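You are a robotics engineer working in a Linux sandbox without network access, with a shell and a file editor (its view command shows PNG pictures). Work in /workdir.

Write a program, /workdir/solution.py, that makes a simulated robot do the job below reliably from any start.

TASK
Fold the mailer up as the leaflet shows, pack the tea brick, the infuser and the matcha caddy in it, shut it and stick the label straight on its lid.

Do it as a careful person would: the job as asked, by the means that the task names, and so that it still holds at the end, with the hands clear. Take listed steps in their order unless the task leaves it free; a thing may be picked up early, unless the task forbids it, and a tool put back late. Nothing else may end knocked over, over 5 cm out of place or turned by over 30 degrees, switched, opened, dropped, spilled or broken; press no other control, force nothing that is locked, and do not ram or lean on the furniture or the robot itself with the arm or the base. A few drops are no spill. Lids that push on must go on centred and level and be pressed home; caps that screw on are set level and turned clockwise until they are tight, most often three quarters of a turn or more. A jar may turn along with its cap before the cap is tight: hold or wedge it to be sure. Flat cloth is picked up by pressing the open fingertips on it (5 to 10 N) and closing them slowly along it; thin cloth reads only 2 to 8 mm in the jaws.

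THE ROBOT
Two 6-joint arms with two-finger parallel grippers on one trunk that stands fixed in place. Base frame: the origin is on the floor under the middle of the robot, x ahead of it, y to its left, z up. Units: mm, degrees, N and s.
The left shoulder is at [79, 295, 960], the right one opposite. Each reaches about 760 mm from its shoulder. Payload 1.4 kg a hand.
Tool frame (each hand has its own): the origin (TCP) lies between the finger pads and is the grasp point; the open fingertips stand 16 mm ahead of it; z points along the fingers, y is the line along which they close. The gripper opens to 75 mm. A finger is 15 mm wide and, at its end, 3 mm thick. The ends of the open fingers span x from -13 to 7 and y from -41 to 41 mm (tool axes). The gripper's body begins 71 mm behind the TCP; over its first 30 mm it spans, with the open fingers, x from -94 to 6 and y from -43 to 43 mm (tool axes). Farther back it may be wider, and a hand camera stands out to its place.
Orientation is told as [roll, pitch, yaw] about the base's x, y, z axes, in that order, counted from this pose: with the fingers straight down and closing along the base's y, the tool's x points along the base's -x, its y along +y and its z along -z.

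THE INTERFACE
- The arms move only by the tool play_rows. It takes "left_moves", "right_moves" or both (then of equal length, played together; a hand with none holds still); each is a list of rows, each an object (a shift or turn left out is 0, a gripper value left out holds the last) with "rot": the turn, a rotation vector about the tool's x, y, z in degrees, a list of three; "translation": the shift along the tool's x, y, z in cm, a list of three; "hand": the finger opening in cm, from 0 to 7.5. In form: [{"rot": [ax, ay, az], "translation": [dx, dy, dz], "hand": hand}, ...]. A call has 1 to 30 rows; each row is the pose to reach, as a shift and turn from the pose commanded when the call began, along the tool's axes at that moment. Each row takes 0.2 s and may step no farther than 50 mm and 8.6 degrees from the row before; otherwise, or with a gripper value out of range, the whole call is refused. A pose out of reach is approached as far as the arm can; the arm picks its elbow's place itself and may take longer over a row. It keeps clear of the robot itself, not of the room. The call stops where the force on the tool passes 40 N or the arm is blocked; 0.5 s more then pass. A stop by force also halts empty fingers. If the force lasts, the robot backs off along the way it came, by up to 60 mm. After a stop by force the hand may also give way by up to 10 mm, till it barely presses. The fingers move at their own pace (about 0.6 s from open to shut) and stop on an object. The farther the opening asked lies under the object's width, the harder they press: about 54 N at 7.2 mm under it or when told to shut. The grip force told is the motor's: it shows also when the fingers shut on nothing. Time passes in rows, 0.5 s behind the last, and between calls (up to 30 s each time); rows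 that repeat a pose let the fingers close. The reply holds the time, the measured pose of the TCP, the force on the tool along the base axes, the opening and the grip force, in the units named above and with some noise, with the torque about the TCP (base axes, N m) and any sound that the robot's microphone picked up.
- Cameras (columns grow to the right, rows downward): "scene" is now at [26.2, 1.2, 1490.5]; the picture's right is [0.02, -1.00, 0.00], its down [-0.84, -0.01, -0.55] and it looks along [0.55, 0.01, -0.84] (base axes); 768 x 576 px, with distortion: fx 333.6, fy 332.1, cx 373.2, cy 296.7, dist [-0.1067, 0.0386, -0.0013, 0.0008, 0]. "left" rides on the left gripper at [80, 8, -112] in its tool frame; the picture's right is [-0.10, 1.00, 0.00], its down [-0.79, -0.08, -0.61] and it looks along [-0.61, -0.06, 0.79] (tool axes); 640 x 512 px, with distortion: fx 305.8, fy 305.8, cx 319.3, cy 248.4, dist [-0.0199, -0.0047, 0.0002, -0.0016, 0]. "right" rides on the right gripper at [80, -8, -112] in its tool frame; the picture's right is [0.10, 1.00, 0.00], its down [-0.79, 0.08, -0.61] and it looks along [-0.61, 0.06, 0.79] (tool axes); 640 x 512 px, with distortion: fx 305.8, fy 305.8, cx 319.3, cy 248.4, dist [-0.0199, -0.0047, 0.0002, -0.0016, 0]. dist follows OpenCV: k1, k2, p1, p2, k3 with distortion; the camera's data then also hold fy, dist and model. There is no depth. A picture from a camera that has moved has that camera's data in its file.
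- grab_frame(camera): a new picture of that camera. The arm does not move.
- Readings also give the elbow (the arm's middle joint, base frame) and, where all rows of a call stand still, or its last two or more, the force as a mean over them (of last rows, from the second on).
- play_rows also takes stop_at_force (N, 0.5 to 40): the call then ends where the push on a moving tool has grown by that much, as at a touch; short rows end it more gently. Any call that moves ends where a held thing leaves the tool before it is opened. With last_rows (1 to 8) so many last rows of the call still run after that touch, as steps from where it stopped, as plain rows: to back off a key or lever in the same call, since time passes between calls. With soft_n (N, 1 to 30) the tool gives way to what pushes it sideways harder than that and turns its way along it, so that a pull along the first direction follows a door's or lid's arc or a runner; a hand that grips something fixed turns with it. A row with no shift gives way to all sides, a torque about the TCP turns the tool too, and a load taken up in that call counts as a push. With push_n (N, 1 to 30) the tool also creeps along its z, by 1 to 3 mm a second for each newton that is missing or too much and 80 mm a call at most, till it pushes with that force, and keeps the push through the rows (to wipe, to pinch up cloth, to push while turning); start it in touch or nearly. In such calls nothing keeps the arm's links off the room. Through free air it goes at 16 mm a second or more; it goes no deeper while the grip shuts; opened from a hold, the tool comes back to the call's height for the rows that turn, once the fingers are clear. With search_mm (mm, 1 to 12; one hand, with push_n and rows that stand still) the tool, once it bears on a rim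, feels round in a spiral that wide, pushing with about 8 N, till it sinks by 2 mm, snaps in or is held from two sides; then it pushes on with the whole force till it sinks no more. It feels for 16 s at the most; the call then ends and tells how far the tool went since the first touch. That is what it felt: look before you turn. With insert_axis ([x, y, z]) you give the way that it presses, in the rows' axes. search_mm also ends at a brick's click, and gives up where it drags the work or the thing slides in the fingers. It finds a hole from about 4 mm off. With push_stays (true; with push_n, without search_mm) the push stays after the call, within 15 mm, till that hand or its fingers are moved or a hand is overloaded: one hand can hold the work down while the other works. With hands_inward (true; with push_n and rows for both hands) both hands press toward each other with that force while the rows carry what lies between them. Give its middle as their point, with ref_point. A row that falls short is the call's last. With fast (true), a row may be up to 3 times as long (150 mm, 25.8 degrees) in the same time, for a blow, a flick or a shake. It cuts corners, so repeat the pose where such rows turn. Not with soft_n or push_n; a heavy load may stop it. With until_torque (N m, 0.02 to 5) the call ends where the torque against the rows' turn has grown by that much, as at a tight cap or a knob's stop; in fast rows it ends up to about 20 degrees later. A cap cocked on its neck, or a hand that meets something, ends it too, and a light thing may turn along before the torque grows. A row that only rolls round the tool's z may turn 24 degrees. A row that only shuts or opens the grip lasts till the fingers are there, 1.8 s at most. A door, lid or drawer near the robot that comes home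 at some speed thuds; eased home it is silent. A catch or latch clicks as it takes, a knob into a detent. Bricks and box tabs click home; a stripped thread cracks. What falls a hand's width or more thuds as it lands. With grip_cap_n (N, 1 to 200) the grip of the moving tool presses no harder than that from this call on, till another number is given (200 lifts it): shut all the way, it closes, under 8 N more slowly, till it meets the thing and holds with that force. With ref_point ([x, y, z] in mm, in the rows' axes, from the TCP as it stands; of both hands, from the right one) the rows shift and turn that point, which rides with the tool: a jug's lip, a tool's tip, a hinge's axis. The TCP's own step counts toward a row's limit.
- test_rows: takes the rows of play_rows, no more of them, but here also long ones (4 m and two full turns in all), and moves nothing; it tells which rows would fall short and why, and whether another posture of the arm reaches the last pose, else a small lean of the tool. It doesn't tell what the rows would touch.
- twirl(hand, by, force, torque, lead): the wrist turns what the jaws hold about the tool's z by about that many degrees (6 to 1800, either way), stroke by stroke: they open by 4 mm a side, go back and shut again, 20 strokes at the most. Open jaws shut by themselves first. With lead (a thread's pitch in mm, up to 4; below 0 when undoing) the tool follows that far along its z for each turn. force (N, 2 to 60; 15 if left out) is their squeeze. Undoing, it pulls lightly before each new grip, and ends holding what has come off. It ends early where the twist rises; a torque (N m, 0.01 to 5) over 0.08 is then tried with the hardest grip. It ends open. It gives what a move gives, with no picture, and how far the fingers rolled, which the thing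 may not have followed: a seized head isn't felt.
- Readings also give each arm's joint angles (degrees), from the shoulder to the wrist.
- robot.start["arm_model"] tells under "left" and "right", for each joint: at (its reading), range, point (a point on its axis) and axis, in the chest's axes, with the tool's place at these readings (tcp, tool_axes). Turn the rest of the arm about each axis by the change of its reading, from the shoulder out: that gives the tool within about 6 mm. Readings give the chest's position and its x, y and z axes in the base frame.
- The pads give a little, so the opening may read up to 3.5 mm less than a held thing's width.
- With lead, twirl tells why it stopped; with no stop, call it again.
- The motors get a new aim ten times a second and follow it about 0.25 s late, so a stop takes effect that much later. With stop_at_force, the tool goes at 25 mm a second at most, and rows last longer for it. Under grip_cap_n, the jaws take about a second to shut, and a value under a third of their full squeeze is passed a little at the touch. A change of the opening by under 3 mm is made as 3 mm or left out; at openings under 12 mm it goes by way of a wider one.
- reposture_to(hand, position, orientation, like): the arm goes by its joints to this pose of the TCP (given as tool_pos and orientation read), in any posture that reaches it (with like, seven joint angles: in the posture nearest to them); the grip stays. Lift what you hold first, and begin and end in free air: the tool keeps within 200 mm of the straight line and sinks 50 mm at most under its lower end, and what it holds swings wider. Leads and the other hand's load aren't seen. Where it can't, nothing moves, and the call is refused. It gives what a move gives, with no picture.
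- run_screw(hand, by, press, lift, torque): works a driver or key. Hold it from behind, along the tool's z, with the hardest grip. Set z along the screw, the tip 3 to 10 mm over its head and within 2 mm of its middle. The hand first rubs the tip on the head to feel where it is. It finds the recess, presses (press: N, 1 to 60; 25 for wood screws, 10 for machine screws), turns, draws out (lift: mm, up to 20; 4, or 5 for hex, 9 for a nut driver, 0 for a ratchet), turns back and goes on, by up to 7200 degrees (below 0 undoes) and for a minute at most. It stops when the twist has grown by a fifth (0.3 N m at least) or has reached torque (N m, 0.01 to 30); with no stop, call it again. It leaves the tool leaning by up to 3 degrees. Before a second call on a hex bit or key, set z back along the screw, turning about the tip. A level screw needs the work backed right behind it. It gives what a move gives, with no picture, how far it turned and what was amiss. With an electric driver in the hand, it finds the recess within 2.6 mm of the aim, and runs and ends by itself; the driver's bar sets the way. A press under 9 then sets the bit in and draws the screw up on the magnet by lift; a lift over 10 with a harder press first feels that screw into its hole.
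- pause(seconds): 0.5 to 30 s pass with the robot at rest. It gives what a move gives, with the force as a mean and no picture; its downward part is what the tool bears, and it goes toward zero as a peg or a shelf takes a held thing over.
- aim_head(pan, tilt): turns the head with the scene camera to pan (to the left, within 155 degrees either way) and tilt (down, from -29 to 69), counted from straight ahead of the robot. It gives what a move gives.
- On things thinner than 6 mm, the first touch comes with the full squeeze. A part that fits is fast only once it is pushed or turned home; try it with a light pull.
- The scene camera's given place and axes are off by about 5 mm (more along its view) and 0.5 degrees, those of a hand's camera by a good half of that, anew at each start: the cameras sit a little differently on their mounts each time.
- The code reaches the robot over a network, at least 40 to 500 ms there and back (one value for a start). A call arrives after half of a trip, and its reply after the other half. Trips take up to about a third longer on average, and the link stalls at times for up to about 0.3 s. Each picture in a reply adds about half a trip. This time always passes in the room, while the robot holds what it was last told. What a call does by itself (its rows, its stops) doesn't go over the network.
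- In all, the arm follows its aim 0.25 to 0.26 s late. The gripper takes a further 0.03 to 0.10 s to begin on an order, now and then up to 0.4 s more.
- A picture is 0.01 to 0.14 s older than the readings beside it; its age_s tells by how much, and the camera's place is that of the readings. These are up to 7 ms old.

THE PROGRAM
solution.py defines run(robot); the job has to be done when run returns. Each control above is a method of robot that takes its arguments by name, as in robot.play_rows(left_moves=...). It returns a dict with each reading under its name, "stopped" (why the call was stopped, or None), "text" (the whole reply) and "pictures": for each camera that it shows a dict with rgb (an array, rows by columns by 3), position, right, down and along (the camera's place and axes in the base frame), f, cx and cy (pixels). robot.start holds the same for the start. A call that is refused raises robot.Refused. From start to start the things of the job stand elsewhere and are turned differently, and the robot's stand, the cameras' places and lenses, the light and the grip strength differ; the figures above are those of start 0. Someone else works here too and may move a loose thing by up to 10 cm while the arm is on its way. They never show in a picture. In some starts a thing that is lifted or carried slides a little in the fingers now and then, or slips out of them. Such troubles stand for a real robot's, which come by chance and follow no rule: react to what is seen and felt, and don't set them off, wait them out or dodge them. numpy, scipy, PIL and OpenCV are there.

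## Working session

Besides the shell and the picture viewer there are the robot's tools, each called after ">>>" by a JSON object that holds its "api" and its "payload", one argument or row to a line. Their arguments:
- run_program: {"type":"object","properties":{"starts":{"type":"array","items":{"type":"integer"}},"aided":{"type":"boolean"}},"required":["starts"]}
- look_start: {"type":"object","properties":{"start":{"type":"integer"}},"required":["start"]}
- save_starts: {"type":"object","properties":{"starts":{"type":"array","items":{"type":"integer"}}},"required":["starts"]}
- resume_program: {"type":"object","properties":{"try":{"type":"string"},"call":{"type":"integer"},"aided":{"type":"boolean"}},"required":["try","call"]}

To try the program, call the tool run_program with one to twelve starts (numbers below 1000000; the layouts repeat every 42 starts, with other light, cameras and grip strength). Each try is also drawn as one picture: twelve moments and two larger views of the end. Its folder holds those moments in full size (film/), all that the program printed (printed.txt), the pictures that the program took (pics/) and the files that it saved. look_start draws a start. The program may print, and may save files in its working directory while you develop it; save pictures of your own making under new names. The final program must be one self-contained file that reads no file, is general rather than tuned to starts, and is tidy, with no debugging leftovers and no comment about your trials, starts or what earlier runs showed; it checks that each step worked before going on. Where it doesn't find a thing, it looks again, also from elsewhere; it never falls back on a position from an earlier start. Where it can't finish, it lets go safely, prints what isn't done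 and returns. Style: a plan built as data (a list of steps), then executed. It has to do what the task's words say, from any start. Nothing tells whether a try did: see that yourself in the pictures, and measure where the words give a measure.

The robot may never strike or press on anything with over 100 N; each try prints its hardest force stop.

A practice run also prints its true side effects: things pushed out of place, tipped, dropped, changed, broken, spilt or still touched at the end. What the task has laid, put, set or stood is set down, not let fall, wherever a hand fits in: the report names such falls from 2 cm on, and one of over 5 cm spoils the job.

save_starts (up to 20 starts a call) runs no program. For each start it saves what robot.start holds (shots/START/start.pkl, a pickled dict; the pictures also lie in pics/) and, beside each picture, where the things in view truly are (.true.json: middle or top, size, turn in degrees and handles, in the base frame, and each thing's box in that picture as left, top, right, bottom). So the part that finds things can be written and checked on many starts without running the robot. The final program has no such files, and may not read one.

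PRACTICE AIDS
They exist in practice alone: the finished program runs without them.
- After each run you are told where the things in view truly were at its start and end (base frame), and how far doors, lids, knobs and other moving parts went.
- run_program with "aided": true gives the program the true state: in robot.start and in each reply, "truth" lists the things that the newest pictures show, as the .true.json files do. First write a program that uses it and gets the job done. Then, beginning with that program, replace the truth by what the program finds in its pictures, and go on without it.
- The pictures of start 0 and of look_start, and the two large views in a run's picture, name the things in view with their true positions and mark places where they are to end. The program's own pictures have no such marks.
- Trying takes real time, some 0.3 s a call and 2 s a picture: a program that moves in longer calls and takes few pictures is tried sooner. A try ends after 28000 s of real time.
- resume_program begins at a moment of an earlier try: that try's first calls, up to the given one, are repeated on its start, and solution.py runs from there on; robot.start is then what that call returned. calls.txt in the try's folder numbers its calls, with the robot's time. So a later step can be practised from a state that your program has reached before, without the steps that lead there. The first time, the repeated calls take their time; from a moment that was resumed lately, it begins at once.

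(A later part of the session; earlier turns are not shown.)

```bash
cd /workdir && ls . src dev && wc -l src/*.py dev/*.py && cat src/aa_geom.py src/ab_card.py
```

```text
.:
__pycache__
dev
pics
runs
shots
solution.py
src
start0

dev:
all.py
base.py
cal.py
calfit.pkl
cam.py
dbg.py
e.py
fake.py
fit.py
kin.py
l
lay.py
lib0.py
mk.sh
model.py
mont.py
room.py
s1.py
t1.py
t10.py
t11.py
t2.py
t3.py
t4.py
t5.py
t6.py
t7.py
t8.py
t9.py

src:
aa_geom.py
ab_card.py
b_camera.py
c_rig.py
e_job.py
  129 src/aa_geom.py
   45 src/ab_card.py
  153 src/b_camera.py
  182 src/c_rig.py
  220 src/e_job.py
    3 dev/all.py
  110 dev/base.py
   13 dev/cal.py
   25 dev/cam.py
   78 dev/dbg.py
    4 dev/e.py
   38 dev/fake.py
   49 dev/fit.py
   36 dev/kin.py
   19 dev/lay.py
   51 dev/lib0.py
   80 dev/model.py
   15 dev/mont.py
   16 dev/room.py
    7 dev/s1.py
   29 dev/t1.py
   10 dev/t10.py
    4 dev/t11.py
    8 dev/t2.py
   20 dev/t3.py
    9 dev/t4.py
   37 dev/t5.py
   48 dev/t6.py
   15 dev/t7.py
    7 dev/t8.py
   35 dev/t9.py
 1495 total
import copy

import cv2
import numpy as np
from scipy import ndimage
from scipy.optimize import least_squares
from scipy.spatial import cKDTree
from scipy.spatial.transform import Rotation

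# ---------------------------------------------------------------- geometry

HANDS = ("left", "right")
SIDE = {"left": 1, "right": -1}
OTHER = {"left": "right", "right": "left"}
X, Y, Z = np.eye(3)
FINGERS_DOWN = np.diag([-1.0, 1.0, -1.0])
TIP = 16.0
TABLE = 740.0
CARD = 2.8


def vec(*values):
    return np.array(values, float)


def unit(v):
    v = np.asarray(v, float)
    return v / np.linalg.norm(v, axis=-1, keepdims=True)


def sin(degrees):
    return np.sin(np.radians(degrees))


def cos(degrees):
    return np.cos(np.radians(degrees))


def atan(y, x):
    return np.degrees(np.arctan2(y, x))


def turn(rotvec):
    """The matrix of a rotation vector given in degrees."""
    return cv2.Rodrigues(np.radians(np.asarray(rotvec, float)))[0]


def rotvec(matrix):
    return Rotation.from_matrix(matrix).as_rotvec(degrees=True)


def frame(position=(0, 0, 0), axes=None):
    pose = np.eye(4)
    pose[:3, 3] = position
    if axes is not None:
        pose[:3, :3] = axes
    return pose


def nudge(six):
    """The pose of a shift (mm) and a rotation vector (degrees)."""
    return frame(six[:3], turn(six[3:6]))


def inverse(pose):
    return frame(-pose[:3, :3].T @ pose[:3, 3], pose[:3, :3].T)


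def carry(pose, points):
    return np.asarray(points, float) @ pose[:3, :3].T + pose[:3, 3]


def gap(pose, other):
    """Shift and turn that lead from the other pose to this one."""
    return np.r_[pose[:3, 3] - other[:3, 3], rotvec(pose[:3, :3] @ other[:3, :3].T)]


# ---------------------------------------------------------------- the arms

UPPER_ARM, FOREARM, ELBOW_CRANK, WRIST_LINK = 264.0, 252.24, 13.76, 74.0
WRIST_TO_TIP = vec(44.0, 0.0, 166.3 + TIP)
JOINT_LOW = vec(-140, -88, 22, -88, -88, -118)
JOINT_HIGH = vec(140, 118, 175, 88, 88, 118)


def arm_chain(hand, q):
    """Fingertip pose and the places of shoulder, elbow and wrist joints at the angles q."""
    swing = turn(Z * q[0])
    pitch = q[1] + q[2] - 90 + q[3]
    shoulder = vec(60, 300 * SIDE[hand], 960) + 20 * swing[:, 0]
    elbow = shoulder + UPPER_ARM * swing @ vec(sin(q[1]), 0, cos(q[1]))
    lean = q[1] + q[2] - ELBOW_CRANK
    cuff = elbow + FOREARM * swing @ vec(sin(lean), 0, cos(lean))
    link = swing @ turn(Y * pitch)
    wrist = cuff + WRIST_LINK * link[:, 0]
    axes = link @ turn(Z * q[4]) @ turn(Y * 90) @ turn(Z * q[5])
    return frame(wrist + axes @ WRIST_TO_TIP, axes), [shoulder, elbow, cuff, wrist, wrist + 60 * link[:, 2]]


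def arm_levers(hand, q):
    """How the fingertips move with each joint, in metres per radian."""
    pose, (shoulder, elbow, cuff, wrist, motor) = arm_chain(hand, q)
    across = turn(Z * q[0])[:, 1]
    axes = [Z, across, across, across, unit(motor - wrist), pose[:3, 2]]
    pivots = [vec(60, 300 * SIDE[hand], 0), shoulder, elbow, cuff, wrist, wrist]
    return np.cross(axes, pose[:3, 3] - pivots).T / 1000


def arm_angles(hand, pose):
    """The joint angles that put the fingertips at the pose."""
    axes = pose[:3, :3]
    wrist = pose[:3, 3] - axes @ WRIST_TO_TIP - vec(60, 300 * SIDE[hand], 960)
    swing = atan(wrist[1], wrist[0])
    local = turn(-Z * swing) @ axes
    pitch = atan(-local[2, 2], local[0, 2])
    splay = atan(local[1, 2], np.hypot(local[0, 2], local[2, 2]))
    rest = (turn(Y * pitch) @ turn(Z * splay) @ turn(Y * 90)).T @ local
    out = np.hypot(wrist[0], wrist[1]) - 20 - WRIST_LINK * cos(pitch)
    up = wrist[2] + WRIST_LINK * sin(pitch)
    cosine = (out**2 + up**2 - UPPER_ARM**2 - FOREARM**2) / (2 * UPPER_ARM * FOREARM)
    bend = np.degrees(np.arccos(np.clip(cosine, -1, 1))) - 200 * max(cosine - 1, 0)
    lift = 90 - atan(up, out) - atan(FOREARM * sin(bend), UPPER_ARM + FOREARM * cos(bend))
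    elbow = bend + ELBOW_CRANK
    return vec(swing, lift, elbow, pitch - lift - elbow + 90, splay, atan(rest[1, 0], rest[0, 0]))


def joint_room(hand, pose):
    q = arm_angles(hand, pose)
    return min((q - JOINT_LOW).min(), (JOINT_HIGH - q).min())


# ---------------------------------------------------------------- the mailer
# Its frame: u toward the lid, v to the left, z up from the table, origin under the middle of the base.


def both_sides(half):
    return half + [(u, -v) for u, v in half[::-1] if v]


def panel_table():
    """name: (parent, a point on the crease, the way out from the crease, outline), all on the flat blank."""
    table = {
        "base": (None, None, None, both_sides([(-55.5, 93.3), (55.5, 93.3)])),
        "front": ("base", (-55.5, 0), (-1, 0),
                  both_sides([(-99.5, 0), (-101, 5.5), (-105, 9.3), (-110, 11), (-110, 90), (-55.5, 90)])),
        "back": ("base", (55.5, 0), (1, 0), both_sides([(55.5, 90), (110.4, 90)])),
        "lid": ("back", (110.4, 0), (1, 0), both_sides([(110.4, 82.6), (218, 82.6)])),
        "tuck": ("lid", (218, 0), (1, 0),
                 both_sides([(218, 77), (245, 77), (253.4, 75.3), (260.6, 70.6), (265.3, 63.4), (267, 55)]))}
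    for side, s in SIDE.items():
        ear = [(59, 90), (59, 136), (62.5, 140), (92.7, 140), (106.5, 116.5), (108, 90)]
        for name, parent, crease, outline in (
                ("front ear", "front", 90, [(-u, v) for u, v in ear[::-1]]),
                ("back ear", "back", 90, ear),
                ("outer", "base", 93.3, [(-56.7, 93.3), (-56.7, 148.3), (56.7, 148.3), (56.7, 93.3)]),
                ("top", side + " outer", 148.3, [(-53.3, 148.3), (-53, 155.1), (53, 155.1), (53.3, 148.3)]),
                ("inner", side + " top", 155.1, [(-53, 155.1), (-50.5, 207), (50.5, 207), (53, 155.1)]),
                ("wing", "lid", 82.6, [(113.3, 82.6), (115, 91), (120, 99.5), (126, 106.3), (133, 111.7),
                                       (145, 119.5), (158.5, 127), (195, 127), (210, 82.6)])):
            table[f"{side} {name}"] = (parent, (0, s * crease), (0, s), [(u, s * v) for u, v in outline[::s]])
    return table


PANELS = panel_table()


def panel_pose(name, folds):
    """Carries points of the flat blank to where the folds (name: degrees) put that panel."""
    parent, crease, way, _ = PANELS[name]
    if parent is None:
        return np.eye(4)
    pivot = vec(*crease, CARD / 2)
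    axes = turn(vec(way[1], -way[0], 0) * folds.get(name, 0))
    return panel_pose(parent, folds) @ frame(pivot - axes @ pivot, axes)
```

```bash
cd /workdir && cat src/b_camera.py src/c_rig.py
```

```text
# ---------------------------------------------------------------- pictures


class Picture:
    """A picture with its camera; pose holds the camera's right, down and along axes."""

    def __init__(self, data):
        axes = Rotation.from_matrix(np.column_stack([data["right"], data["down"], data["along"]])).as_matrix()
        self.pose = frame(data["position"], axes)
        self.focal = vec(data["f"], data.get("fy", data["f"]))
        self.centre = vec(data["cx"], data["cy"])
        self.dist = np.array(data.get("dist", np.zeros(5)), float)
        self.rgb = np.ascontiguousarray(data["rgb"])

    def placed(self, pose):
        other = copy.copy(self)
        other.pose = pose
        return other

    def project(self, points):
        local = (np.asarray(points, float) - self.pose[:3, 3]) @ self.pose[:3, :3]
        depth = np.maximum(local[..., 2], 1)
        x, y = local[..., 0] / depth, local[..., 1] / depth
        k1, k2, p1, p2, k3 = self.dist
        r = np.minimum(x * x + y * y, 3)
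        a, b = np.clip(x, -2, 2), np.clip(y, -2, 2)
        bent = [x * k + 2 * p1 * a * b + p2 * (r + 2 * a * a), y * k + p1 * (r + 2 * b * b) + 2 * p2 * a * b]
        return np.stack(bent, -1) * self.focal + self.centre

    def rays(self, pixels):
        matrix = np.array([[self.focal[0], 0, self.centre[0]], [0, self.focal[1], self.centre[1]], [0, 0, 1]])
        pixels = np.asarray(pixels, float).reshape(-1, 1, 2)
        flat = cv2.undistortPointsIter(pixels, matrix, self.dist, None, None, (3, 30, 1e-6)).reshape(-1, 2)
        return np.c_[flat, np.ones(len(flat))] @ self.pose[:3, :3].T

    def on_level(self, pixels, height):
        rays = self.rays(pixels)
        return self.pose[:3, 3] + rays * ((height - self.pose[2, 3]) / np.minimum(rays[:, 2], -1e-3))[:, None]

    def shows(self, pixels, border=5):
        return ((pixels > border) & (pixels < vec(*self.rgb.shape[1::-1]) - 1 - border)).all(-1)


def sample(image, pixels):
    return ndimage.map_coordinates(image, [pixels[..., 1], pixels[..., 0]], order=1, mode="nearest")


def card_colours(rgb):
    """Brightness, warmth and the mask of brown card."""
    red, green, blue = cv2.split(cv2.GaussianBlur(rgb.astype(np.float32), (0, 0), 0.7))
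    light = (red + green + blue) / 3
    warm = red - blue
    mask = (warm > 0.17 * (light + 25)) & (light > 22) & (green > blue + 0.3 * warm) & (green < red)
    return light, warm, mask.astype(np.uint8)


def card_outline(picture, near):
    """Places and outward normals of the edge between the table and the card nearest to a point."""
    light, warm, mask = card_colours(picture.rgb)
    _, labels, stats, middles = cv2.connectedComponentsWithStats(cv2.morphologyEx(mask, cv2.MORPH_OPEN, np.ones((3, 3))))
    if len(stats) < 2:
        return np.zeros((0, 2)), np.zeros((0, 2))
    mask = labels == 1 + stats[1:, cv2.CC_STAT_AREA].argmax()
    contours = cv2.findContours(mask.astype(np.uint8), cv2.RETR_LIST, cv2.CHAIN_APPROX_NONE)[0]
    pixels = np.vstack([contour[:, 0] for contour in contours]).astype(float)
    pixels = pixels[picture.shows(pixels)]
    soft = cv2.GaussianBlur(warm, (0, 0), 1.2)
    normals = unit(1e-6 - np.c_[tuple(sample(cv2.Sobel(soft, cv2.CV_32F, *way), pixels) for way in ((1, 0), (0, 1)))])
    steps = np.arange(-3.5, 3.6, 0.5)
    profile = sample(warm, pixels[:, None] + steps[:, None] * normals[:, None])
    inside, outside = profile[:, :2].mean(1, keepdims=True), profile[:, -2:].mean(1, keepdims=True)
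    shift = steps[0] - 0.25 + 0.5 * np.clip((profile - outside) / (inside - outside + 1e-6), 0, 1).sum(1)
    beyond = sample(light, pixels[:, None] + vec(3, 5, 8)[:, None] * normals[:, None]).max(1)
    clean = ((inside - outside)[:, 0] > 0.6 * np.median(warm[mask])) & (beyond > 0.75 * np.median(light[mask]))
    return (pixels + shift[:, None] * normals)[clean], normals[clean]


def along_edges(polygons, step):
    """Points along closed polygons, with the directions of their edges."""
    points, ways = [], []
    for polygon in polygons:
        for a, b in zip(polygon, np.roll(polygon, -1, 0)):
            count = max(1, int(np.linalg.norm(b - a) / step))
            points.append(a + np.outer((np.arange(count) + 0.5) / count, b - a))
            ways.append(np.tile(unit(b - a), (count, 1)))
    return np.vstack(points), np.vstack(ways)


BLANK_HALF = [
    (-99.5, 0), (-101, 5.5), (-105, 9.3), (-110, 11), (-110, 90), (-108, 90), (-106.5, 116.5), (-92.7, 140),
    (-62.5, 140), (-59, 136), (-56.7, 137), (-56.7, 148), (-53.3, 148), (-50.5, 207), (50.5, 207), (53.3, 148),
    (56.7, 148), (56.7, 137), (59, 136), (62.5, 140), (92.7, 140), (106.5, 116.5), (108, 90), (110.3, 90),
    (110.5, 82), (113.3, 82), (115, 91), (120, 99.5), (126, 106.3), (133, 111.7), (145, 119.5), (158.5, 127),
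    (195, 127), (210, 83), (218, 82), (218, 77), (245, 77), (253.4, 75.3), (260.6, 70.6), (265.3, 63.4),
    (267, 55), (267, 0)]
BLANK = np.array(BLANK_HALF + [(u, -v) for u, v in BLANK_HALF[-2:0:-1]], float)
SLOTS = [(np.array([(17.2, 83.5), (41, 83.5), (41, 88.6), (17.2, 88.6)]) * (a, b))[::a * b]
         for a in (1, -1) for b in (1, -1)]
BLANK_POINTS, BLANK_WAYS = along_edges([BLANK] + SLOTS, 0.5)


def fit_blank(picture, blank, vary, spread, scales):
    """Fits the flat blank's outline. vary(x) gives the poses of camera and blank; returns x and the share that fits."""
    pixels, normals = card_outline(picture, blank[:3, 3])
    x = np.zeros(len(spread))
    if len(pixels) < 100:
        return x, 0.0
    ahead = pixels + normals[:, ::-1] * (-1, 1)
    for scale in scales:
        camera, pose = vary(x)
        view = picture.placed(inverse(pose) @ camera)
        seen = view.on_level(pixels, CARD)[:, :2]
        ways = unit(view.on_level(ahead, CARD)[:, :2] - seen)
        weight = 1.5 * min(scale, 10)
        far, index = cKDTree(np.c_[BLANK_POINTS, weight * BLANK_WAYS]).query(np.c_[seen, weight * ways])
        close = far < 3 * scale + 3
        if close.sum() < 50:
            return x, 0.0
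        points = np.c_[BLANK_POINTS[index[close]], np.full(close.sum(), CARD)]
        steps = np.c_[BLANK_WAYS[index[close]], np.zeros(close.sum())]
        across = unit(view.project(points + steps) - view.project(points))[:, ::-1] * (-1, 1)

        def misfit(trial):
            camera, pose = vary(trial)
            off = picture.placed(camera).project(carry(pose, points)) - pixels[close]
            return np.r_[(off * across).sum(1), np.tile(0.3 * scale * trial / spread, int(3 * scale))]

        result = least_squares(misfit, x, loss="cauchy", f_scale=scale, max_nfev=5)
        x = result.x
    return x, (np.abs(result.fun[:close.sum()]) < 1).sum() / len(pixels)


def camera_from_blank(picture, blank):
    """The true pose of a camera that sees the flat blank, or None."""
    x, share = fit_blank(picture, blank, lambda x: (picture.pose @ nudge(x), blank), vec(10, 10, 10, 4, 4, 4),
                         (30, 20, 12, 8, 5, 3, 2, 1, 0.7, 0.5, 0.5))
    return picture.pose @ nudge(x) if share > 0.65 else None


def fingertip_pixels(pictures):
    """Where the ends of the two open fingers show in a hand camera's pictures."""
    red = np.median([picture.rgb[175:270, :, 0] for picture in pictures], 0).astype(np.float32)
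    tips = []
    for left in (205, 360):
        patch = cv2.resize(red[:, left:left + 75], None, fx=4, fy=4, interpolation=cv2.INTER_CUBIC)
        dark = patch < (np.percentile(patch, 5) + np.percentile(patch, 70)) / 2
        _, labels, stats, _ = cv2.connectedComponentsWithStats(dark.astype(np.uint8))
        rows, columns = np.nonzero(labels == 1 + stats[1:, cv2.CC_STAT_AREA].argmax())
        tips.append((left + (columns[:300].mean() - 1.5) / 4, 175 + (rows[:300].mean() - 1.5) / 4))
    return np.array(tips)


# ---------------------------------------------------------------- moving the hands


class Trouble(Exception):
    """A step did not work."""


MID_ANGLES = vec(0, 38, 95, 38, 0, 0)
JOINT_STIFFNESS = vec(80, 80, 80, 10, 10, 10)
JOINT_LAG = vec(0.25, 0.85, 0.55, 0.45, 0.45, 0.35)
FINGER_ENDS = np.array([(5, 39.7, 0), (5, -39.7, 0)])
# Joint offsets, joint gains, place of the arm's foot, place of the camera, sag of the wrist.
ERROR_MEAN = np.r_[0, 1, -0.3, 1, 0, 0, -1, -0.3, -0.2, -0.33, -0.45, -0.13, 0, 0, 0, 0, -0.7, 0, np.zeros(6), 0, 0]
ERROR_SPREAD = np.r_[1, 1.5, 1.5, 3, 2, 2, 0.4, [0.25] * 5, 10, 5, 5, 0.6, 0.6, 0.3, [2] * 3, [0.25] * 3, 0.2, 0.2]


class Hand:
    """One arm: what was commanded, what is read, and where its fingertips truly are."""

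    def __init__(self, name, reply):
        self.name = name
        self.error = ERROR_MEAN.copy()
        self.mount = None
        self.lag, self.bias, self.way = JOINT_LAG.copy(), np.zeros(6), np.zeros(6)
        self.take(reply)
        self.grip = self.opening
        self.start_from_reading()

    def take(self, reply):
        axes = Rotation.from_euler("xyz", reply[self.name + "_orientation"], degrees=True).as_matrix() @ FINGERS_DOWN
        self.reading = frame(vec(*reply[self.name + "_tool_pos"]) + TIP * axes[:, 2], axes)
        self.angles = arm_angles(self.name, self.reading)
        self.opening = reply[self.name + "_opening"]
        self.force = vec(*reply[self.name + "_ft_force"])

    def start_from_reading(self):
        self.command, self.aim = self.reading, self.angles
        self.way, self.push = np.zeros(6), np.zeros(3)

    def joint_error(self, q, error):
        middle = MID_ANGLES - 38 * SIDE[self.name] * np.eye(6)[0]
        pitch = q[1] + q[2] + q[3] - 90
        sag = vec(0, 0, 0, error[24] * cos(pitch), error[25] * sin(pitch) * sin(q[4]), 0)
        return error[:6] + error[6:12] * (q - middle) / 50 + sag

    def foot_error(self, error):
        foot = frame(vec(60, 300 * SIDE[self.name], 920))
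        return foot @ nudge(error[12:18]) @ inverse(foot)

    def true_pose(self, q, error=None):
        error = self.error if error is None else error
        return self.foot_error(error) @ arm_chain(self.name, q + self.joint_error(q, error))[0]

    def angles_for(self, pose):
        wanted = arm_angles(self.name, inverse(self.foot_error(self.error)) @ pose)
        q = wanted
        for _ in range(2):
            q = wanted - self.joint_error(q, self.error)
        return q

    @property
    def pose(self):
        return self.true_pose(self.angles)

    @property
    def goal(self):
        return self.true_pose(self.aim)

    @property
    def camera(self):
        return self.pose @ self.mount @ nudge(self.error[18:24])

    def calibrate(self, sightings, picture, tips):
        """Fits the arm's errors to (joint angles, true camera pose) pairs; returns the typical misfit in mm."""
        def misfit(x):
            error = ERROR_MEAN + x * ERROR_SPREAD
            mount = self.mount @ nudge(error[18:24])
            poses = [gap(camera @ inverse(mount), self.true_pose(q, error)) / np.repeat([0.6, 0.15], 3)
                     for q, camera in sightings]
            ends = picture.placed(mount).project(FINGER_ENDS)
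            return np.r_[np.ravel(poses), np.ravel(ends[ends[:, 0].argsort()] - tips) / 0.4, x]

        first = least_squares(misfit, np.zeros(len(ERROR_MEAN)))
        result = least_squares(misfit, first.x, loss="soft_l1", f_scale=2)
        self.error = ERROR_MEAN + result.x * ERROR_SPREAD
        return 0.6 * np.linalg.norm(result.fun[:6 * len(sightings)].reshape(-1, 6)[:, :3], axis=1)


def between(start, end, share):
    step = gap(end, start) * share
    return frame(start[:3, 3] + step[:3], turn(step[3:]) @ start[:3, :3])


class At:
    """A waypoint: fingertip pose, finger opening and the force to exert. What is left out stays as it was."""

    def __init__(self, pose=None, grip=None, push=None, speed=None, rows=1):
        self.pose, self.grip, self.speed, self.rows = pose, grip, speed, rows
        self.push = None if push is None else np.zeros(3) + push

    def after(self, last):
        fields = zip((self.pose, self.grip, self.push), (last.pose, last.grip, last.push))
        return At(*(old if new is None else new for new, old in fields), self.speed, self.rows)

    def rows_from(self, last, speed):
        shift, twist = np.linalg.norm(gap(self.pose, last.pose).reshape(2, 3), axis=1)
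        change = np.linalg.norm(self.push - last.push)
        return int(np.ceil(max(shift / (0.2 * (self.speed or speed)), twist / 7, change / 4, self.rows)))

    def toward(self, end, share):
        return At(between(self.pose, end.pose, share), end.grip, self.push + share * (end.push - self.push))


class Rig:
    """Moves the fingertips along true poses, leading each joint by what its friction holds back."""

    def __init__(self, robot):
        self.robot = robot
        self.reply = robot.start if "left_tool_pos" in robot.start else robot.pause(seconds=0.5)
        self.hands = {name: Hand(name, self.reply) for name in HANDS}
        self.heard = ""

    def take(self, reply):
        self.reply = reply
        self.heard += reply["text"]
        for hand in self.hands.values():
            hand.take(reply)

    def move(self, paths, speed=150, **options):
        """Paths list waypoints for each hand; the hands go through them in step."""
        rows = {name: [] for name in paths}
        now = {name: At(self.hands[name].goal, self.hands[name].grip, self.hands[name].push) for name in paths}
        for index in range(max(map(len, paths.values()))):
            then = {name: (path[index] if index < len(path) else At()).after(now[name]) for name, path in paths.items()}
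            count = max(then[name].rows_from(now[name], speed) for name in paths)
            for name in paths:
                rows[name] += [now[name].toward(then[name], (k + 1) / count) for k in range(count)]
            now = then
        for first in range(0, len(rows[name]), 30):
            self.play({name: some[first:first + 30] for name, some in rows.items()}, options)

    def play(self, rows, options):
        moves, states = {}, {}
        for name, some in rows.items():
            hand = self.hands[name]
            origin = inverse(hand.command @ frame(-TIP * Z))
            aim, way, command = hand.aim, hand.way, hand.command
            moves[name + "_moves"] = []
            for at in some:
                q = hand.angles_for(at.pose)
                way = np.clip(way + (q - aim) / 0.15, -1, 1)
                aim = q
                strain = np.degrees(arm_levers(name, q).T @ at.push / JOINT_STIFFNESS)
                strain /= max(1, np.abs(strain).max() / 13.5)
                if (q < JOINT_LOW - 3).any() or (q > JOINT_HIGH + 3).any():
                    raise Trouble(f"the {name} hand cannot reach {at.pose[:3, 3].round()}")
                led = arm_chain(name, np.clip(q + hand.bias + hand.lag * way + strain, JOINT_LOW, JOINT_HIGH - 1))[0]
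                size = (np.linalg.norm(gap(led, command).reshape(2, 3), axis=1) / (47, 8.5)).max()
                command = led if size <= 1 else between(command, led, 1 / size)
                row = origin @ command @ frame(-TIP * Z)
                moves[name + "_moves"].append({"translation": (row[:3, 3] / 10).tolist(),
                                               "rot": rotvec(row[:3, :3]).tolist(), "hand": float(at.grip) / 10})
            states[name] = (aim, way, command, at.grip, at.push)
        self.take(self.robot.play_rows(**moves, **options))
        for name, state in states.items():
            hand = self.hands[name]
            hand.aim, hand.way, hand.command, hand.grip, hand.push = state
        if self.reply["stopped"] or "out of reach" in self.reply["text"]:
            for name in rows:
                self.hands[name].start_from_reading()
            raise Trouble(self.reply["stopped"] or [l for l in self.reply["text"].split("\n") if "out of reach" in l][0])

    def look(self, camera):
        picture = Picture(self.robot.grab_frame(camera=camera)["pictures"][camera])
        if camera in HANDS:
            hand = self.hands[camera]
            if hand.mount is None:
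                hand.mount = inverse(hand.reading) @ picture.pose
            return picture.placed(hand.camera)
        return picture
```

```bash
cd /workdir && cat src/e_job.py
```

```text
# ---------------------------------------------------------------- working on the mailer

MIRROR = np.diag([1.0, -1.0, 1.0, 1.0])


def lean(back, out, spin):
    """Axes of the left hand: it leans toward the lid and to the left; spin turns its camera from the front to the left."""
    return turn((-out, back, 0)) @ turn(-Z * spin) @ FINGERS_DOWN


def to(point, axes, finger=0, **more):
    """A waypoint in the mailer's frame; the tip of a finger that far along the closing line goes to the point."""
    return At(frame(point, axes) @ frame((-2, -finger, 0)), **more)


class Job:
    def __init__(self, rig):
        self.rig = rig
        self.hands = rig.hands
        self.box = frame((400, 0, TABLE))
        self.folds = {}

    def placed(self, hand, at):
        """Paths are written for the left hand; the right hand takes their mirror image."""
        mirror = np.eye(4) if hand == "left" else MIRROR
        at = copy.copy(at)
        if at.pose is not None:
            at.pose = self.box @ mirror @ at.pose @ mirror
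        if at.push is not None:
            at.push = (self.box @ mirror)[:3, :3] @ at.push
        return at

    def move(self, hand, path, other=None, **options):
        paths = {hand: path, OTHER[hand]: other} if other else {hand: path}
        self.rig.move({name: [self.placed(name, at) for at in some] for name, some in paths.items()}, **options)

    def braced(self, hand, path, **options):
        """The other hand, which holds the mailer down, takes up the level part of the push."""
        down = self.hands[OTHER[hand]].push * Z
        self.move(hand, path, [At() if at.push is None else At(push=down + at.push * (-0.7, 0.7, 0)) for at in path], **options)

    def steer(self, hand, path, speed=50):
        """Pushes along a path, learning from each lag what force the card takes."""
        arm, extra, last = self.hands[hand], np.zeros(3), path[0].push
        to_box = self.placed(hand, At(push=0)) and (self.box @ (np.eye(4) if hand == "left" else MIRROR))[:3, :3].T
        for at in path:
            extra, last = Rotation.align_vectors([at.push], [last])[0].apply(extra), at.push
            for _ in range(3):
                self.braced(hand, [At(at.pose, at.grip, at.push + extra)], speed=speed)
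                lag, levers = gap(arm.goal, arm.pose)[:3], arm_levers(hand, arm.angles)
                more = 0.7 * np.linalg.solve(1000 * levers / JOINT_STIFFNESS @ levers.T + np.eye(3), lag)
                self.note('steer', (to_box @ lag).round(), (at.push + extra))
                extra += to_box @ more * min(1, 2.5 / np.linalg.norm(more))
                if np.linalg.norm(lag) < 6:
                    break

    def park(self):
        self.rig.move({hand: [At(frame((380, s * max(300, 290 + s * self.box[1, 3]), 890), lean(-25, s * 10, s * 20)))]
                       for hand, s in SIDE.items()}, speed=220)

    def hold(self, hand, point=(0, 55), axes=lean(0, 35, 90), grip=55, force=22):
        self.move(hand, [to((point[0] - 45, max(point[1], 170), 110), axes, grip=grip, speed=220),
                         to((point[0] - 12, point[1] + 15, 70), axes), to((*point, 12), axes),
                         to((*point, CARD), axes, speed=25), At(push=-force * Z)])

    def let_go(self, hand):
        self.move(hand, [At(push=0, rows=4), self.shifted(hand, (-12, 15, 70)), self.shifted(hand, (-45, 100, 110))])

    def shifted(self, hand, shift, **more):
        mirror = np.eye(4) if hand == "left" else MIRROR
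        return At(frame(shift) @ mirror @ inverse(self.box) @ self.hands[hand].goal @ mirror, **more)

    def drag(self, target, spot=(0, 115)):
        """Both hands press on the card and slide it."""
        axes = lean(-15, 25, 45)
        down = [to((*spot, 70), axes, grip=0, speed=220), to((*spot, 12), axes), to((*spot, CARD), axes, speed=25),
                At(push=-7 * Z)]
        self.move("left", down, down)
        paths = {}
        for hand in HANDS:
            start = self.hands[hand].goal
            stops = [between(self.box, target, share) @ inverse(self.box) @ start for share in (0.5, 1)]
            way = unit(stops[1][:3, 3] - start[:3, 3] + 1e-6)
            paths[hand] = [At(frame(stop[:3, 3], start[:3, :3]), push=4 * way - 7 * Z, rows=4) for stop in stops]
            paths[hand] += [At(rows=2), At(push=0, rows=6), At(frame(50 * Z) @ paths[hand][-1].pose, speed=120)]
        self.rig.move(paths, speed=60)
        self.box = target
        self.locate()

    def press(self, hand, force):
        """Sets the downward push by what the arm feels."""
        arm = self.hands[hand]
        self.rig.move({hand: [At(push=arm.push - Z * np.clip(force - np.linalg.norm(arm.force), -6, 10), rows=2)]})

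    def bear(self, hand, way, travel):
        """Pushes harder and harder till the fingers have gone that far, then lets the crease settle."""
        arm, way = self.hands[hand], self.placed(hand, At(push=way)).push
        start = arm.pose
        for _ in range(12):
            self.rig.move({hand: [At(push=arm.push + 2 * way)]})
            if gap(arm.pose, start)[:3] @ way > travel or np.linalg.norm(arm.force) > 31:
                break
        self.note('bear', arm.push, arm.force, gap(arm.pose, start)[:3] @ way)
        self.rig.move({hand: [At(push=arm.push - 4 * way), At(rows=22)]})

    def prise(self, hand, edge, way, axes, roll=38):
        """One finger presses on the card while the other, squeezing against a flap's edge, is rolled upward."""
        way = vec(*way, 0)
        rest, sign = vec(*edge, CARD) - 70 * way, -np.sign(axes[:, 1] @ way)

        def rolled(angle, opening, **more):
            return to(rest, turn(np.cross(way, Z) * (angle - 1.5)) @ axes, sign * opening / 2, **more)

        start = rolled(0, 75, speed=20)
        self.move(hand, [At(frame(70 * Z) @ start.pose, 75, speed=220), At(frame(10 * Z) @ start.pose), start,
                         At(push=-17 * Z)])
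        self.peek('down', ())
        self.press(hand, 28)
        self.peek('pressed', ())
        self.move(hand, [rolled(0, 69, grip=40, rows=6), rolled(3, 69, rows=3)], grip_cap_n=10)
        self.peek('pinched', ())
        width = self.hands[hand].opening
        self.move(hand, [rolled(22, width - 2, rows=10), rolled(roll, width - 8, rows=6)], grip_cap_n=14)
        self.peek('prise')
        self.move(hand, [At(grip=75, rows=3)], grip_cap_n=200)
        self.let_go(hand)

    def lift_lid(self):
        def wing(back, bend, out=0, tilt=0, **more):
            pose = inverse(panel_pose("front", {"front": tilt})) @ panel_pose("left wing", {"back": back, "left wing": bend})
            along = -vec(sin(10), cos(10), 0)
            return At(pose @ frame(vec(172, 100, CARD / 2) - out * along, np.column_stack([np.cross(-Z, along), -Z, along])), **more)

        axes = lean(-18, 15, 90)
        self.hold("right", (-88, 50), axes, grip=0, force=10)
        at = wing(0, 25, tilt=11).pose
        self.move("left", [At(frame((-10, 50, 30)) @ at, 50, speed=220), At(frame((-5, 45, 3)) @ at), At(at, speed=60), At(grip=0, rows=6)])
        self.peek('pinch')
        self.move("right", [At(push=0, rows=3), to((-88, 50, 35), axes), to((-35, 55, 35), axes),
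                            to((-35, 55, CARD), axes, speed=40), At(push=-16 * Z)])
        self.peek('held')
        self.move("left", [wing(25, 22), wing(50, 14), wing(75, 6), wing(100, 0)], speed=80)
        self.peek('up')
        self.move("left", [wing(75, 6), wing(55, 12), At(grip=50, rows=3), wing(55, 12, out=60)], speed=100)
        self.let_go("right")

    def crease_back(self):
        def arc(angle, out, force, v=55, radius=125, **more):
            return to((55.5 + radius * cos(angle), v, radius * sin(angle)), lean(0, out, 0),
                      push=force * vec(-sin(angle), 0, cos(angle)), **more)

        self.hold("right", (-12, 138), lean(-22, 30, 0), grip=0, force=18)
        self.move("left", [arc(25, 55, 0, v=170, grip=0), arc(25, 55, 0, v=100)])
        self.move("left", [arc(55, 57, 1, 75), arc(88, 55, 1), arc(112, 50, 1, radius=110), arc(130, 42, 2, radius=60),
                           arc(140, 35, 4, radius=38), At(rows=2)], speed=100)
        self.bear("left", vec(-0.45, 0, -0.9), 11)
        self.peek('shut', ('left',))
        self.move("left", [arc(160, 35, 3, radius=45), arc(120, 50, 0, radius=70), arc(70, 55, 0, 75, 90), arc(65, 50, 0, v=170)])
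        self.let_go("right")

    def crease_front(self):
        def arc(angle, radius, back, force, **more):
            return to((-55.5 - radius * cos(angle), 34, 1.4 + radius * sin(angle)), lean(back, 30 + angle / 14, 90), -17.5,
                      push=force * vec(sin(angle + 10), 0, cos(angle + 10)), **more)

        self.hold("right", (32, 32), lean(-3, 30, 90), grip=0, force=21)
        self.move("left", [arc(40, 90, -30, 0, grip=35, speed=220), arc(6, 66, -35, 0), arc(3, 56, -35, 0, speed=40)])
        self.peek('before', ('left',))
        self.move("left", [arc(6, 42, -35, 1)], speed=40)
        self.steer("left", [arc(angle, 43, -35, 5) for angle in (40, 65, 85, 105, 125, 143)])
        self.bear("left", vec(0.45, 0, -0.9), 10)
        self.peek('borne', ('left',))
        self.braced("left", [arc(130, 44, -35, 1), arc(100, 44, -33, 0), arc(70, 50, -30, 0), arc(80, 110, -25, 0)], speed=100)
        self.let_go("right")

    def clamp(self, hand):
        """Pinches the front wall and presses it on the table."""
        axes = lean(0, 30, 90)
        self.move(hand, [to((-70, 150, 110), axes, grip=45, speed=220), to((-56, 55, 75), axes), to((-55.5, 35, 22), axes, speed=80),
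                         At(grip=0, rows=5), At(push=-12 * Z)])

    def unclamp(self, hand):
        self.move(hand, [At(push=0, rows=4), At(grip=40, rows=3), self.shifted(hand, (0, 25, 60)), self.shifted(hand, (-20, 110, 100))])

    def crease_ear(self, hand, end):
        def arc(angle, radius, z, axes, force=1.3, **more):
            return to((end * (55.5 - radius * sin(angle)), 90 + radius * cos(angle), z), lean(*axes),
                      push=force * vec(-end * cos(angle), -sin(angle), 0), **more)

        if end > 0:
            self.move(hand, [arc(-20, 110, 80, (-5, 48, 0), 0, grip=0, speed=220), arc(-40, 48, 16, (-5, 48, 0), 0)])
            rows = ((0, 38, 16, (-10, 48, 10)), (45, 40, 17, (-27, 48, 35)), (90, 40, 18, (-35, 42, 60)), (125, 38, 18, (-35, 40, 75)), (145, 38, 18, (-35, 38, 80)))
            away = [arc(115, 45, 20, (-35, 38, 80), 0), arc(105, 62, 40, (-35, 35, 80), 0), arc(95, 75, 80, (-33, 30, 85), 0)]
        else:
            self.move(hand, [arc(-40, 60, 80, (-15, 35, 90), 0, grip=0), arc(-45, 50, 16, (-20, 40, 90), 0)])
            rows = ((0, 38, 16, (-20, 42, 90)), (45, 40, 18, (-20, 42, 90)), (90, 40, 20, (-15, 38, 75)), (120, 38, 20, (-10, 30, 55)), (138, 38, 20, (-8, 28, 45)))
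            away = [arc(105, 42, 22, (-12, 28, 45), 0), arc(100, 42, 80, (-15, 25, 45), 0)]
        for row in rows:
            self.move(hand, [arc(*row)], speed=60)
            self.peek(f'{row}', (hand,))
        self.move(hand, [At(rows=20)] + away, speed=80)
        self.peek('away', (hand,))

    def roll_side(self, hand):
        def arc(outer, inner, out, opening, force, reach=40, **more):
            pose = panel_pose("left inner", {"left outer": outer, "left top": inner / 2, "left inner": inner / 2})
            return to(carry(pose, (-5, 155.1 + reach, 0)), lean(0, out, 0) @ turn(Y * -25), -opening / 2, grip=opening,
                      push=force * pose[:3, 2], **more)

        axes = lean(0, 52, 0) @ turn(Y * -25)
        self.move(hand, [to((-15, 200, 90), axes, grip=0, speed=220), to((-5, 222, 15), axes), to((-5, 216, 3), axes, speed=40), to((-5, 196, 3), axes, speed=40)])
        self.peek('under', (hand,))
        for row in ((20, 15, 52, 0, 1), (50, 18, 52, 0, 1), (85, 20, 50, 0, 1.5), (90, 55, 40, 30, 2.5), (90, 90, 25, 70, 2.5), (90, 115, 15, 55, 2.5), (90, 140, 6, 36, 2), (90, 165, 0, 20, 1), (90, 180, 0, 10, 0)):
            self.move(hand, [arc(*row)], speed=60)
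            self.peek(f'{row}', (hand,))
        self.move(hand, [At(grip=0, rows=5)])
        self.peek('pinch', (hand,))
        self.move(hand, [At(grip=35, rows=3), self.shifted(hand, (-10, 0, 70))])
```

```bash
cd /workdir && cat dev/dbg.py dev/cal.py dev/mk.sh dev/l dev/e.py
```

```text
import time,pickle,os,sys,traceback
np.set_printoptions(precision=1,suppress=True,linewidth=170)
class Spy:
    """dev wrapper: counts calls, keeps the truth, prints odd lines"""
    def __init__(s,robot,n=0):
        s._r=robot; s.start=robot.start; s.Refused=robot.Refused; s.n=n; s.T={t['name']:t for t in robot.start.get('truth',[])}; s.t0=time.time(); s.all=dict(s.T)
    def __getattr__(s,name):
        def f(**k):
            r=getattr(s._r,name)(**k); s.n+=1
            if name=='grab_frame':
                s.T={t['name']:t for t in r.get('truth',[])}; s.all.update(s.T)
            else:
                extra=[l for l in r['text'].split('\n') if not l.startswith(('t:','left_','right_','chest','head','left joints','right joints'))]
                if extra: print('   NOTE',s.n,extra)
            return r
        return f
    def say(s,tag=''):
        T=s.T; ab=lambda k:''.join(w[0] for w in k.split()[1:])
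        print(f'  [{s.n}] {tag}',' '.join(f"{ab(k)}={t['now']:.0f}" for k,t in T.items() if 'now' in t and abs(t['now'])>1),(T['mailer']['centre'],T['mailer']['yaw'],T['mailer']['tilt']) if 'mailer' in T else '')
    def box(s):
        m=s.all['mailer']; return frame(vec(*m['centre'][:2],TABLE),turn(Z*(m['yaw']+90)))
def show(g,h,B=np.eye(4),tag=''):
    H=g.hands[h]; I=inverse(B); print(f"  {tag} {h[0]} aim{(I@H.goal)[:3,3]} at{(I@H.pose)[:3,3]} F{I[:3,:3]@H.force} g{H.opening}")
def save(g,tag='',**more):
    pickle.dump(dict(n=g.robot.n,hands={h:H.__dict__ for h,H in g.hands.items()},all=g.robot.all,**more),open(f'state_{g.robot.n}.pkl','wb')); print('SAVED',g.robot.n,tag,f"t={g.reply['t']:.0f} real={time.time()-g.robot.t0:.0f}")
def begin(robot):
    import base64
    robot=Spy(robot); g=Rig(robot); S={}
    if STATE:
        S=pickle.loads(base64.b64decode(STATE)); robot.n+=S['n']; robot.all={**S['all'],**robot.T}
        for h in HANDS: g.hands[h].__dict__.update(S['hands'][h])
        g.take(g.reply)
    return robot,g,S
def ang(g,*names,cams=('scene',)):
    T={}
    for c in cams:
        g.look(c); T.update(g.robot.T)
        if all('mailer '+n in T for n in names): break
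    return ','.join(f"{T['mailer '+n]['now']:.1f}" if 'mailer '+n in T else '?' for n in names)
NAMES={'front':'front wall','back':'back wall','lid':'lid','tuck':'tuck flap',**{f'{s} {a}':f'{s} {b}' for s in HANDS for a,b in (('front ear','front ear'),('back ear','back ear'),('outer','outer wall'),('top','wall top'),('inner','inner wall'),('wing','lid wing'))}}
def folds_now(g,cams=('scene',),tag=None):
    T={}
    for c in cams: g.look(c); T.update(g.robot.T)
    A=g.robot.all; m=A['mailer']; I=inverse(g.robot.box())
    def put(n,v):
        if 'mailer '+n not in T: T['mailer '+n]=A['mailer '+n]=dict(now=v)
    for h,s in SIDE.items():
        for w,k in (('back',1),('front',-1)):
            t=T.get(f'mailer {h} {w} ear')
            if t: a=I[:3,:3]@t['axis']*s; put(w+' wall',(atan(k*a[2],a[0])+60)%360-60)
        t=T.get(f'mailer {h} lid wing')
        if t:
            a=I[:3,:3]@t['axis']*s; p=carry(I,t['pivot'])-53*a; put('back wall',atan(p[2]-1.4,p[0]-55.5)); put('lid',(atan(a[2],a[0])+60)%360-60-T['mailer back wall']['now'])
    f={k:A['mailer '+n]['now'] for k,n in NAMES.items() if 'mailer '+n in A}
    if tag is not None: print(g.robot.n,tag,' '.join(f"{''.join(w[0] for w in k.split())}={v:.0f}" for k,v in f.items() if abs(v)>2.5 and 'mailer '+NAMES[k] in T),(*map(round,m['centre']),round(m['yaw']+90),m['tilt']) if 'mailer' in T else '')
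    return f
def attitude(heading, pitch=0, roll=0):
    return turn(Z * heading) @ turn(-Y * pitch) @ turn(X * roll) @ FINGERS_DOWN
def _locate(s):
    s.park(); s.folds=folds_now(s.rig,tag='locate'); s.box=s.rig.robot.box()
Job.locate=_locate
def peek(s,tag='',cams=('scene','left','right')):
    I=inverse(s.box); g=s.rig
    print('   ',' '.join(f"{h[0]}{(I@H.pose)[:3,3].round()}d{(I[:3,:3]@gap(H.pose,H.goal)[:3]).round()}F{(I[:3,:3]@H.force).round()}g{H.opening}" for h,H in g.hands.items()).replace('. ',' ').replace('.]',']').replace('  ',' '))
    folds_now(g,cams,tag)
Job.peek=peek
def start(robot):
    robot,g,S=begin(robot); j=Job(g); j.__dict__.update(S.get('job',{}))
    if 'job' not in S and 'mailer' in robot.all: j.box=robot.box()
    sys.stdout=open('log.txt','w',1)
    return j
def keep(j,tag=''): save(j.rig,tag,job={k:v for k,v in j.__dict__.items() if k not in('rig','hands')})
def run(robot):
    j=start(robot)
    try: go(j)
    except BaseException: print(''.join(traceback.format_exception(*sys.exc_info(),limit=-3)))
Job.note=lambda s,*a:print('     ',*a)
VIEWS=[(0,10,0,-40,0,110),(5,30,20,-20,30,70),(30,25,-20,-10,0,60),(45,0,10,-10,60,110),(60,40,0,10,0,70),(85,20,25,40,40,90),(90,5,-15,30,90,120),(110,30,-10,50,20,60)]
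def calibrate(g,B,h):
    s=SIDE[h]; H=g.hands[h]; S=[];P=[];lag=[]
    for k,(hd,pi,ro,u,v,z) in enumerate(VIEWS):
        pose=frame(B[:3,3]+vec(u,s*v,z),attitude(-s*hd,pi,s*ro))
        if joint_room(h,pose)<5: print('skip',k); continue
        g.move({h:([At(frame(60*Z)@pose)] if k==0 else [])+[At(pose),At()]},speed=200)
        p=g.look(h); P.append(p); c=camera_from_blank(p,B)
        lag.append((H.way.copy(),arm_angles(h,H.command)-H.angles))
        if c is not None:
            S.append((H.angles,c)); e=gap(c,H.camera); m=H.calibrate(S,p,fingertip_pixels(P))
    print(H.error,m)
    return S
cd /workdir; (cat src/*.py; if [ -n "$1" ]; then echo "STATE='$(base64 -w0 runs/$1/state_$2.pkl)'"; else echo "STATE=None"; fi; cat dev/dbg.py dev/cal.py dev/e.py) > solution.py; python3 -m py_compile solution.py
#!/bin/sh
cd /workdir; n=$(ls runs | tail -1 | cut -d_ -f1); for d in runs/${n}_*; do echo "== $d"; cat $d/log.txt | tail -${1:-200}; done
def go(j):
    j.prise('left',(-8,207),(0,1),lean(-25,0,0),roll=28); j.locate(); keep(j,'prised')
    j.clamp('right'); j.peek('clamp',('right',)); j.crease_ear('left',1); j.crease_ear('left',-1); keep(j,'ears')
    j.roll_side('left'); j.unclamp('right'); j.locate(); j.peek(); keep(j,'side')
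```

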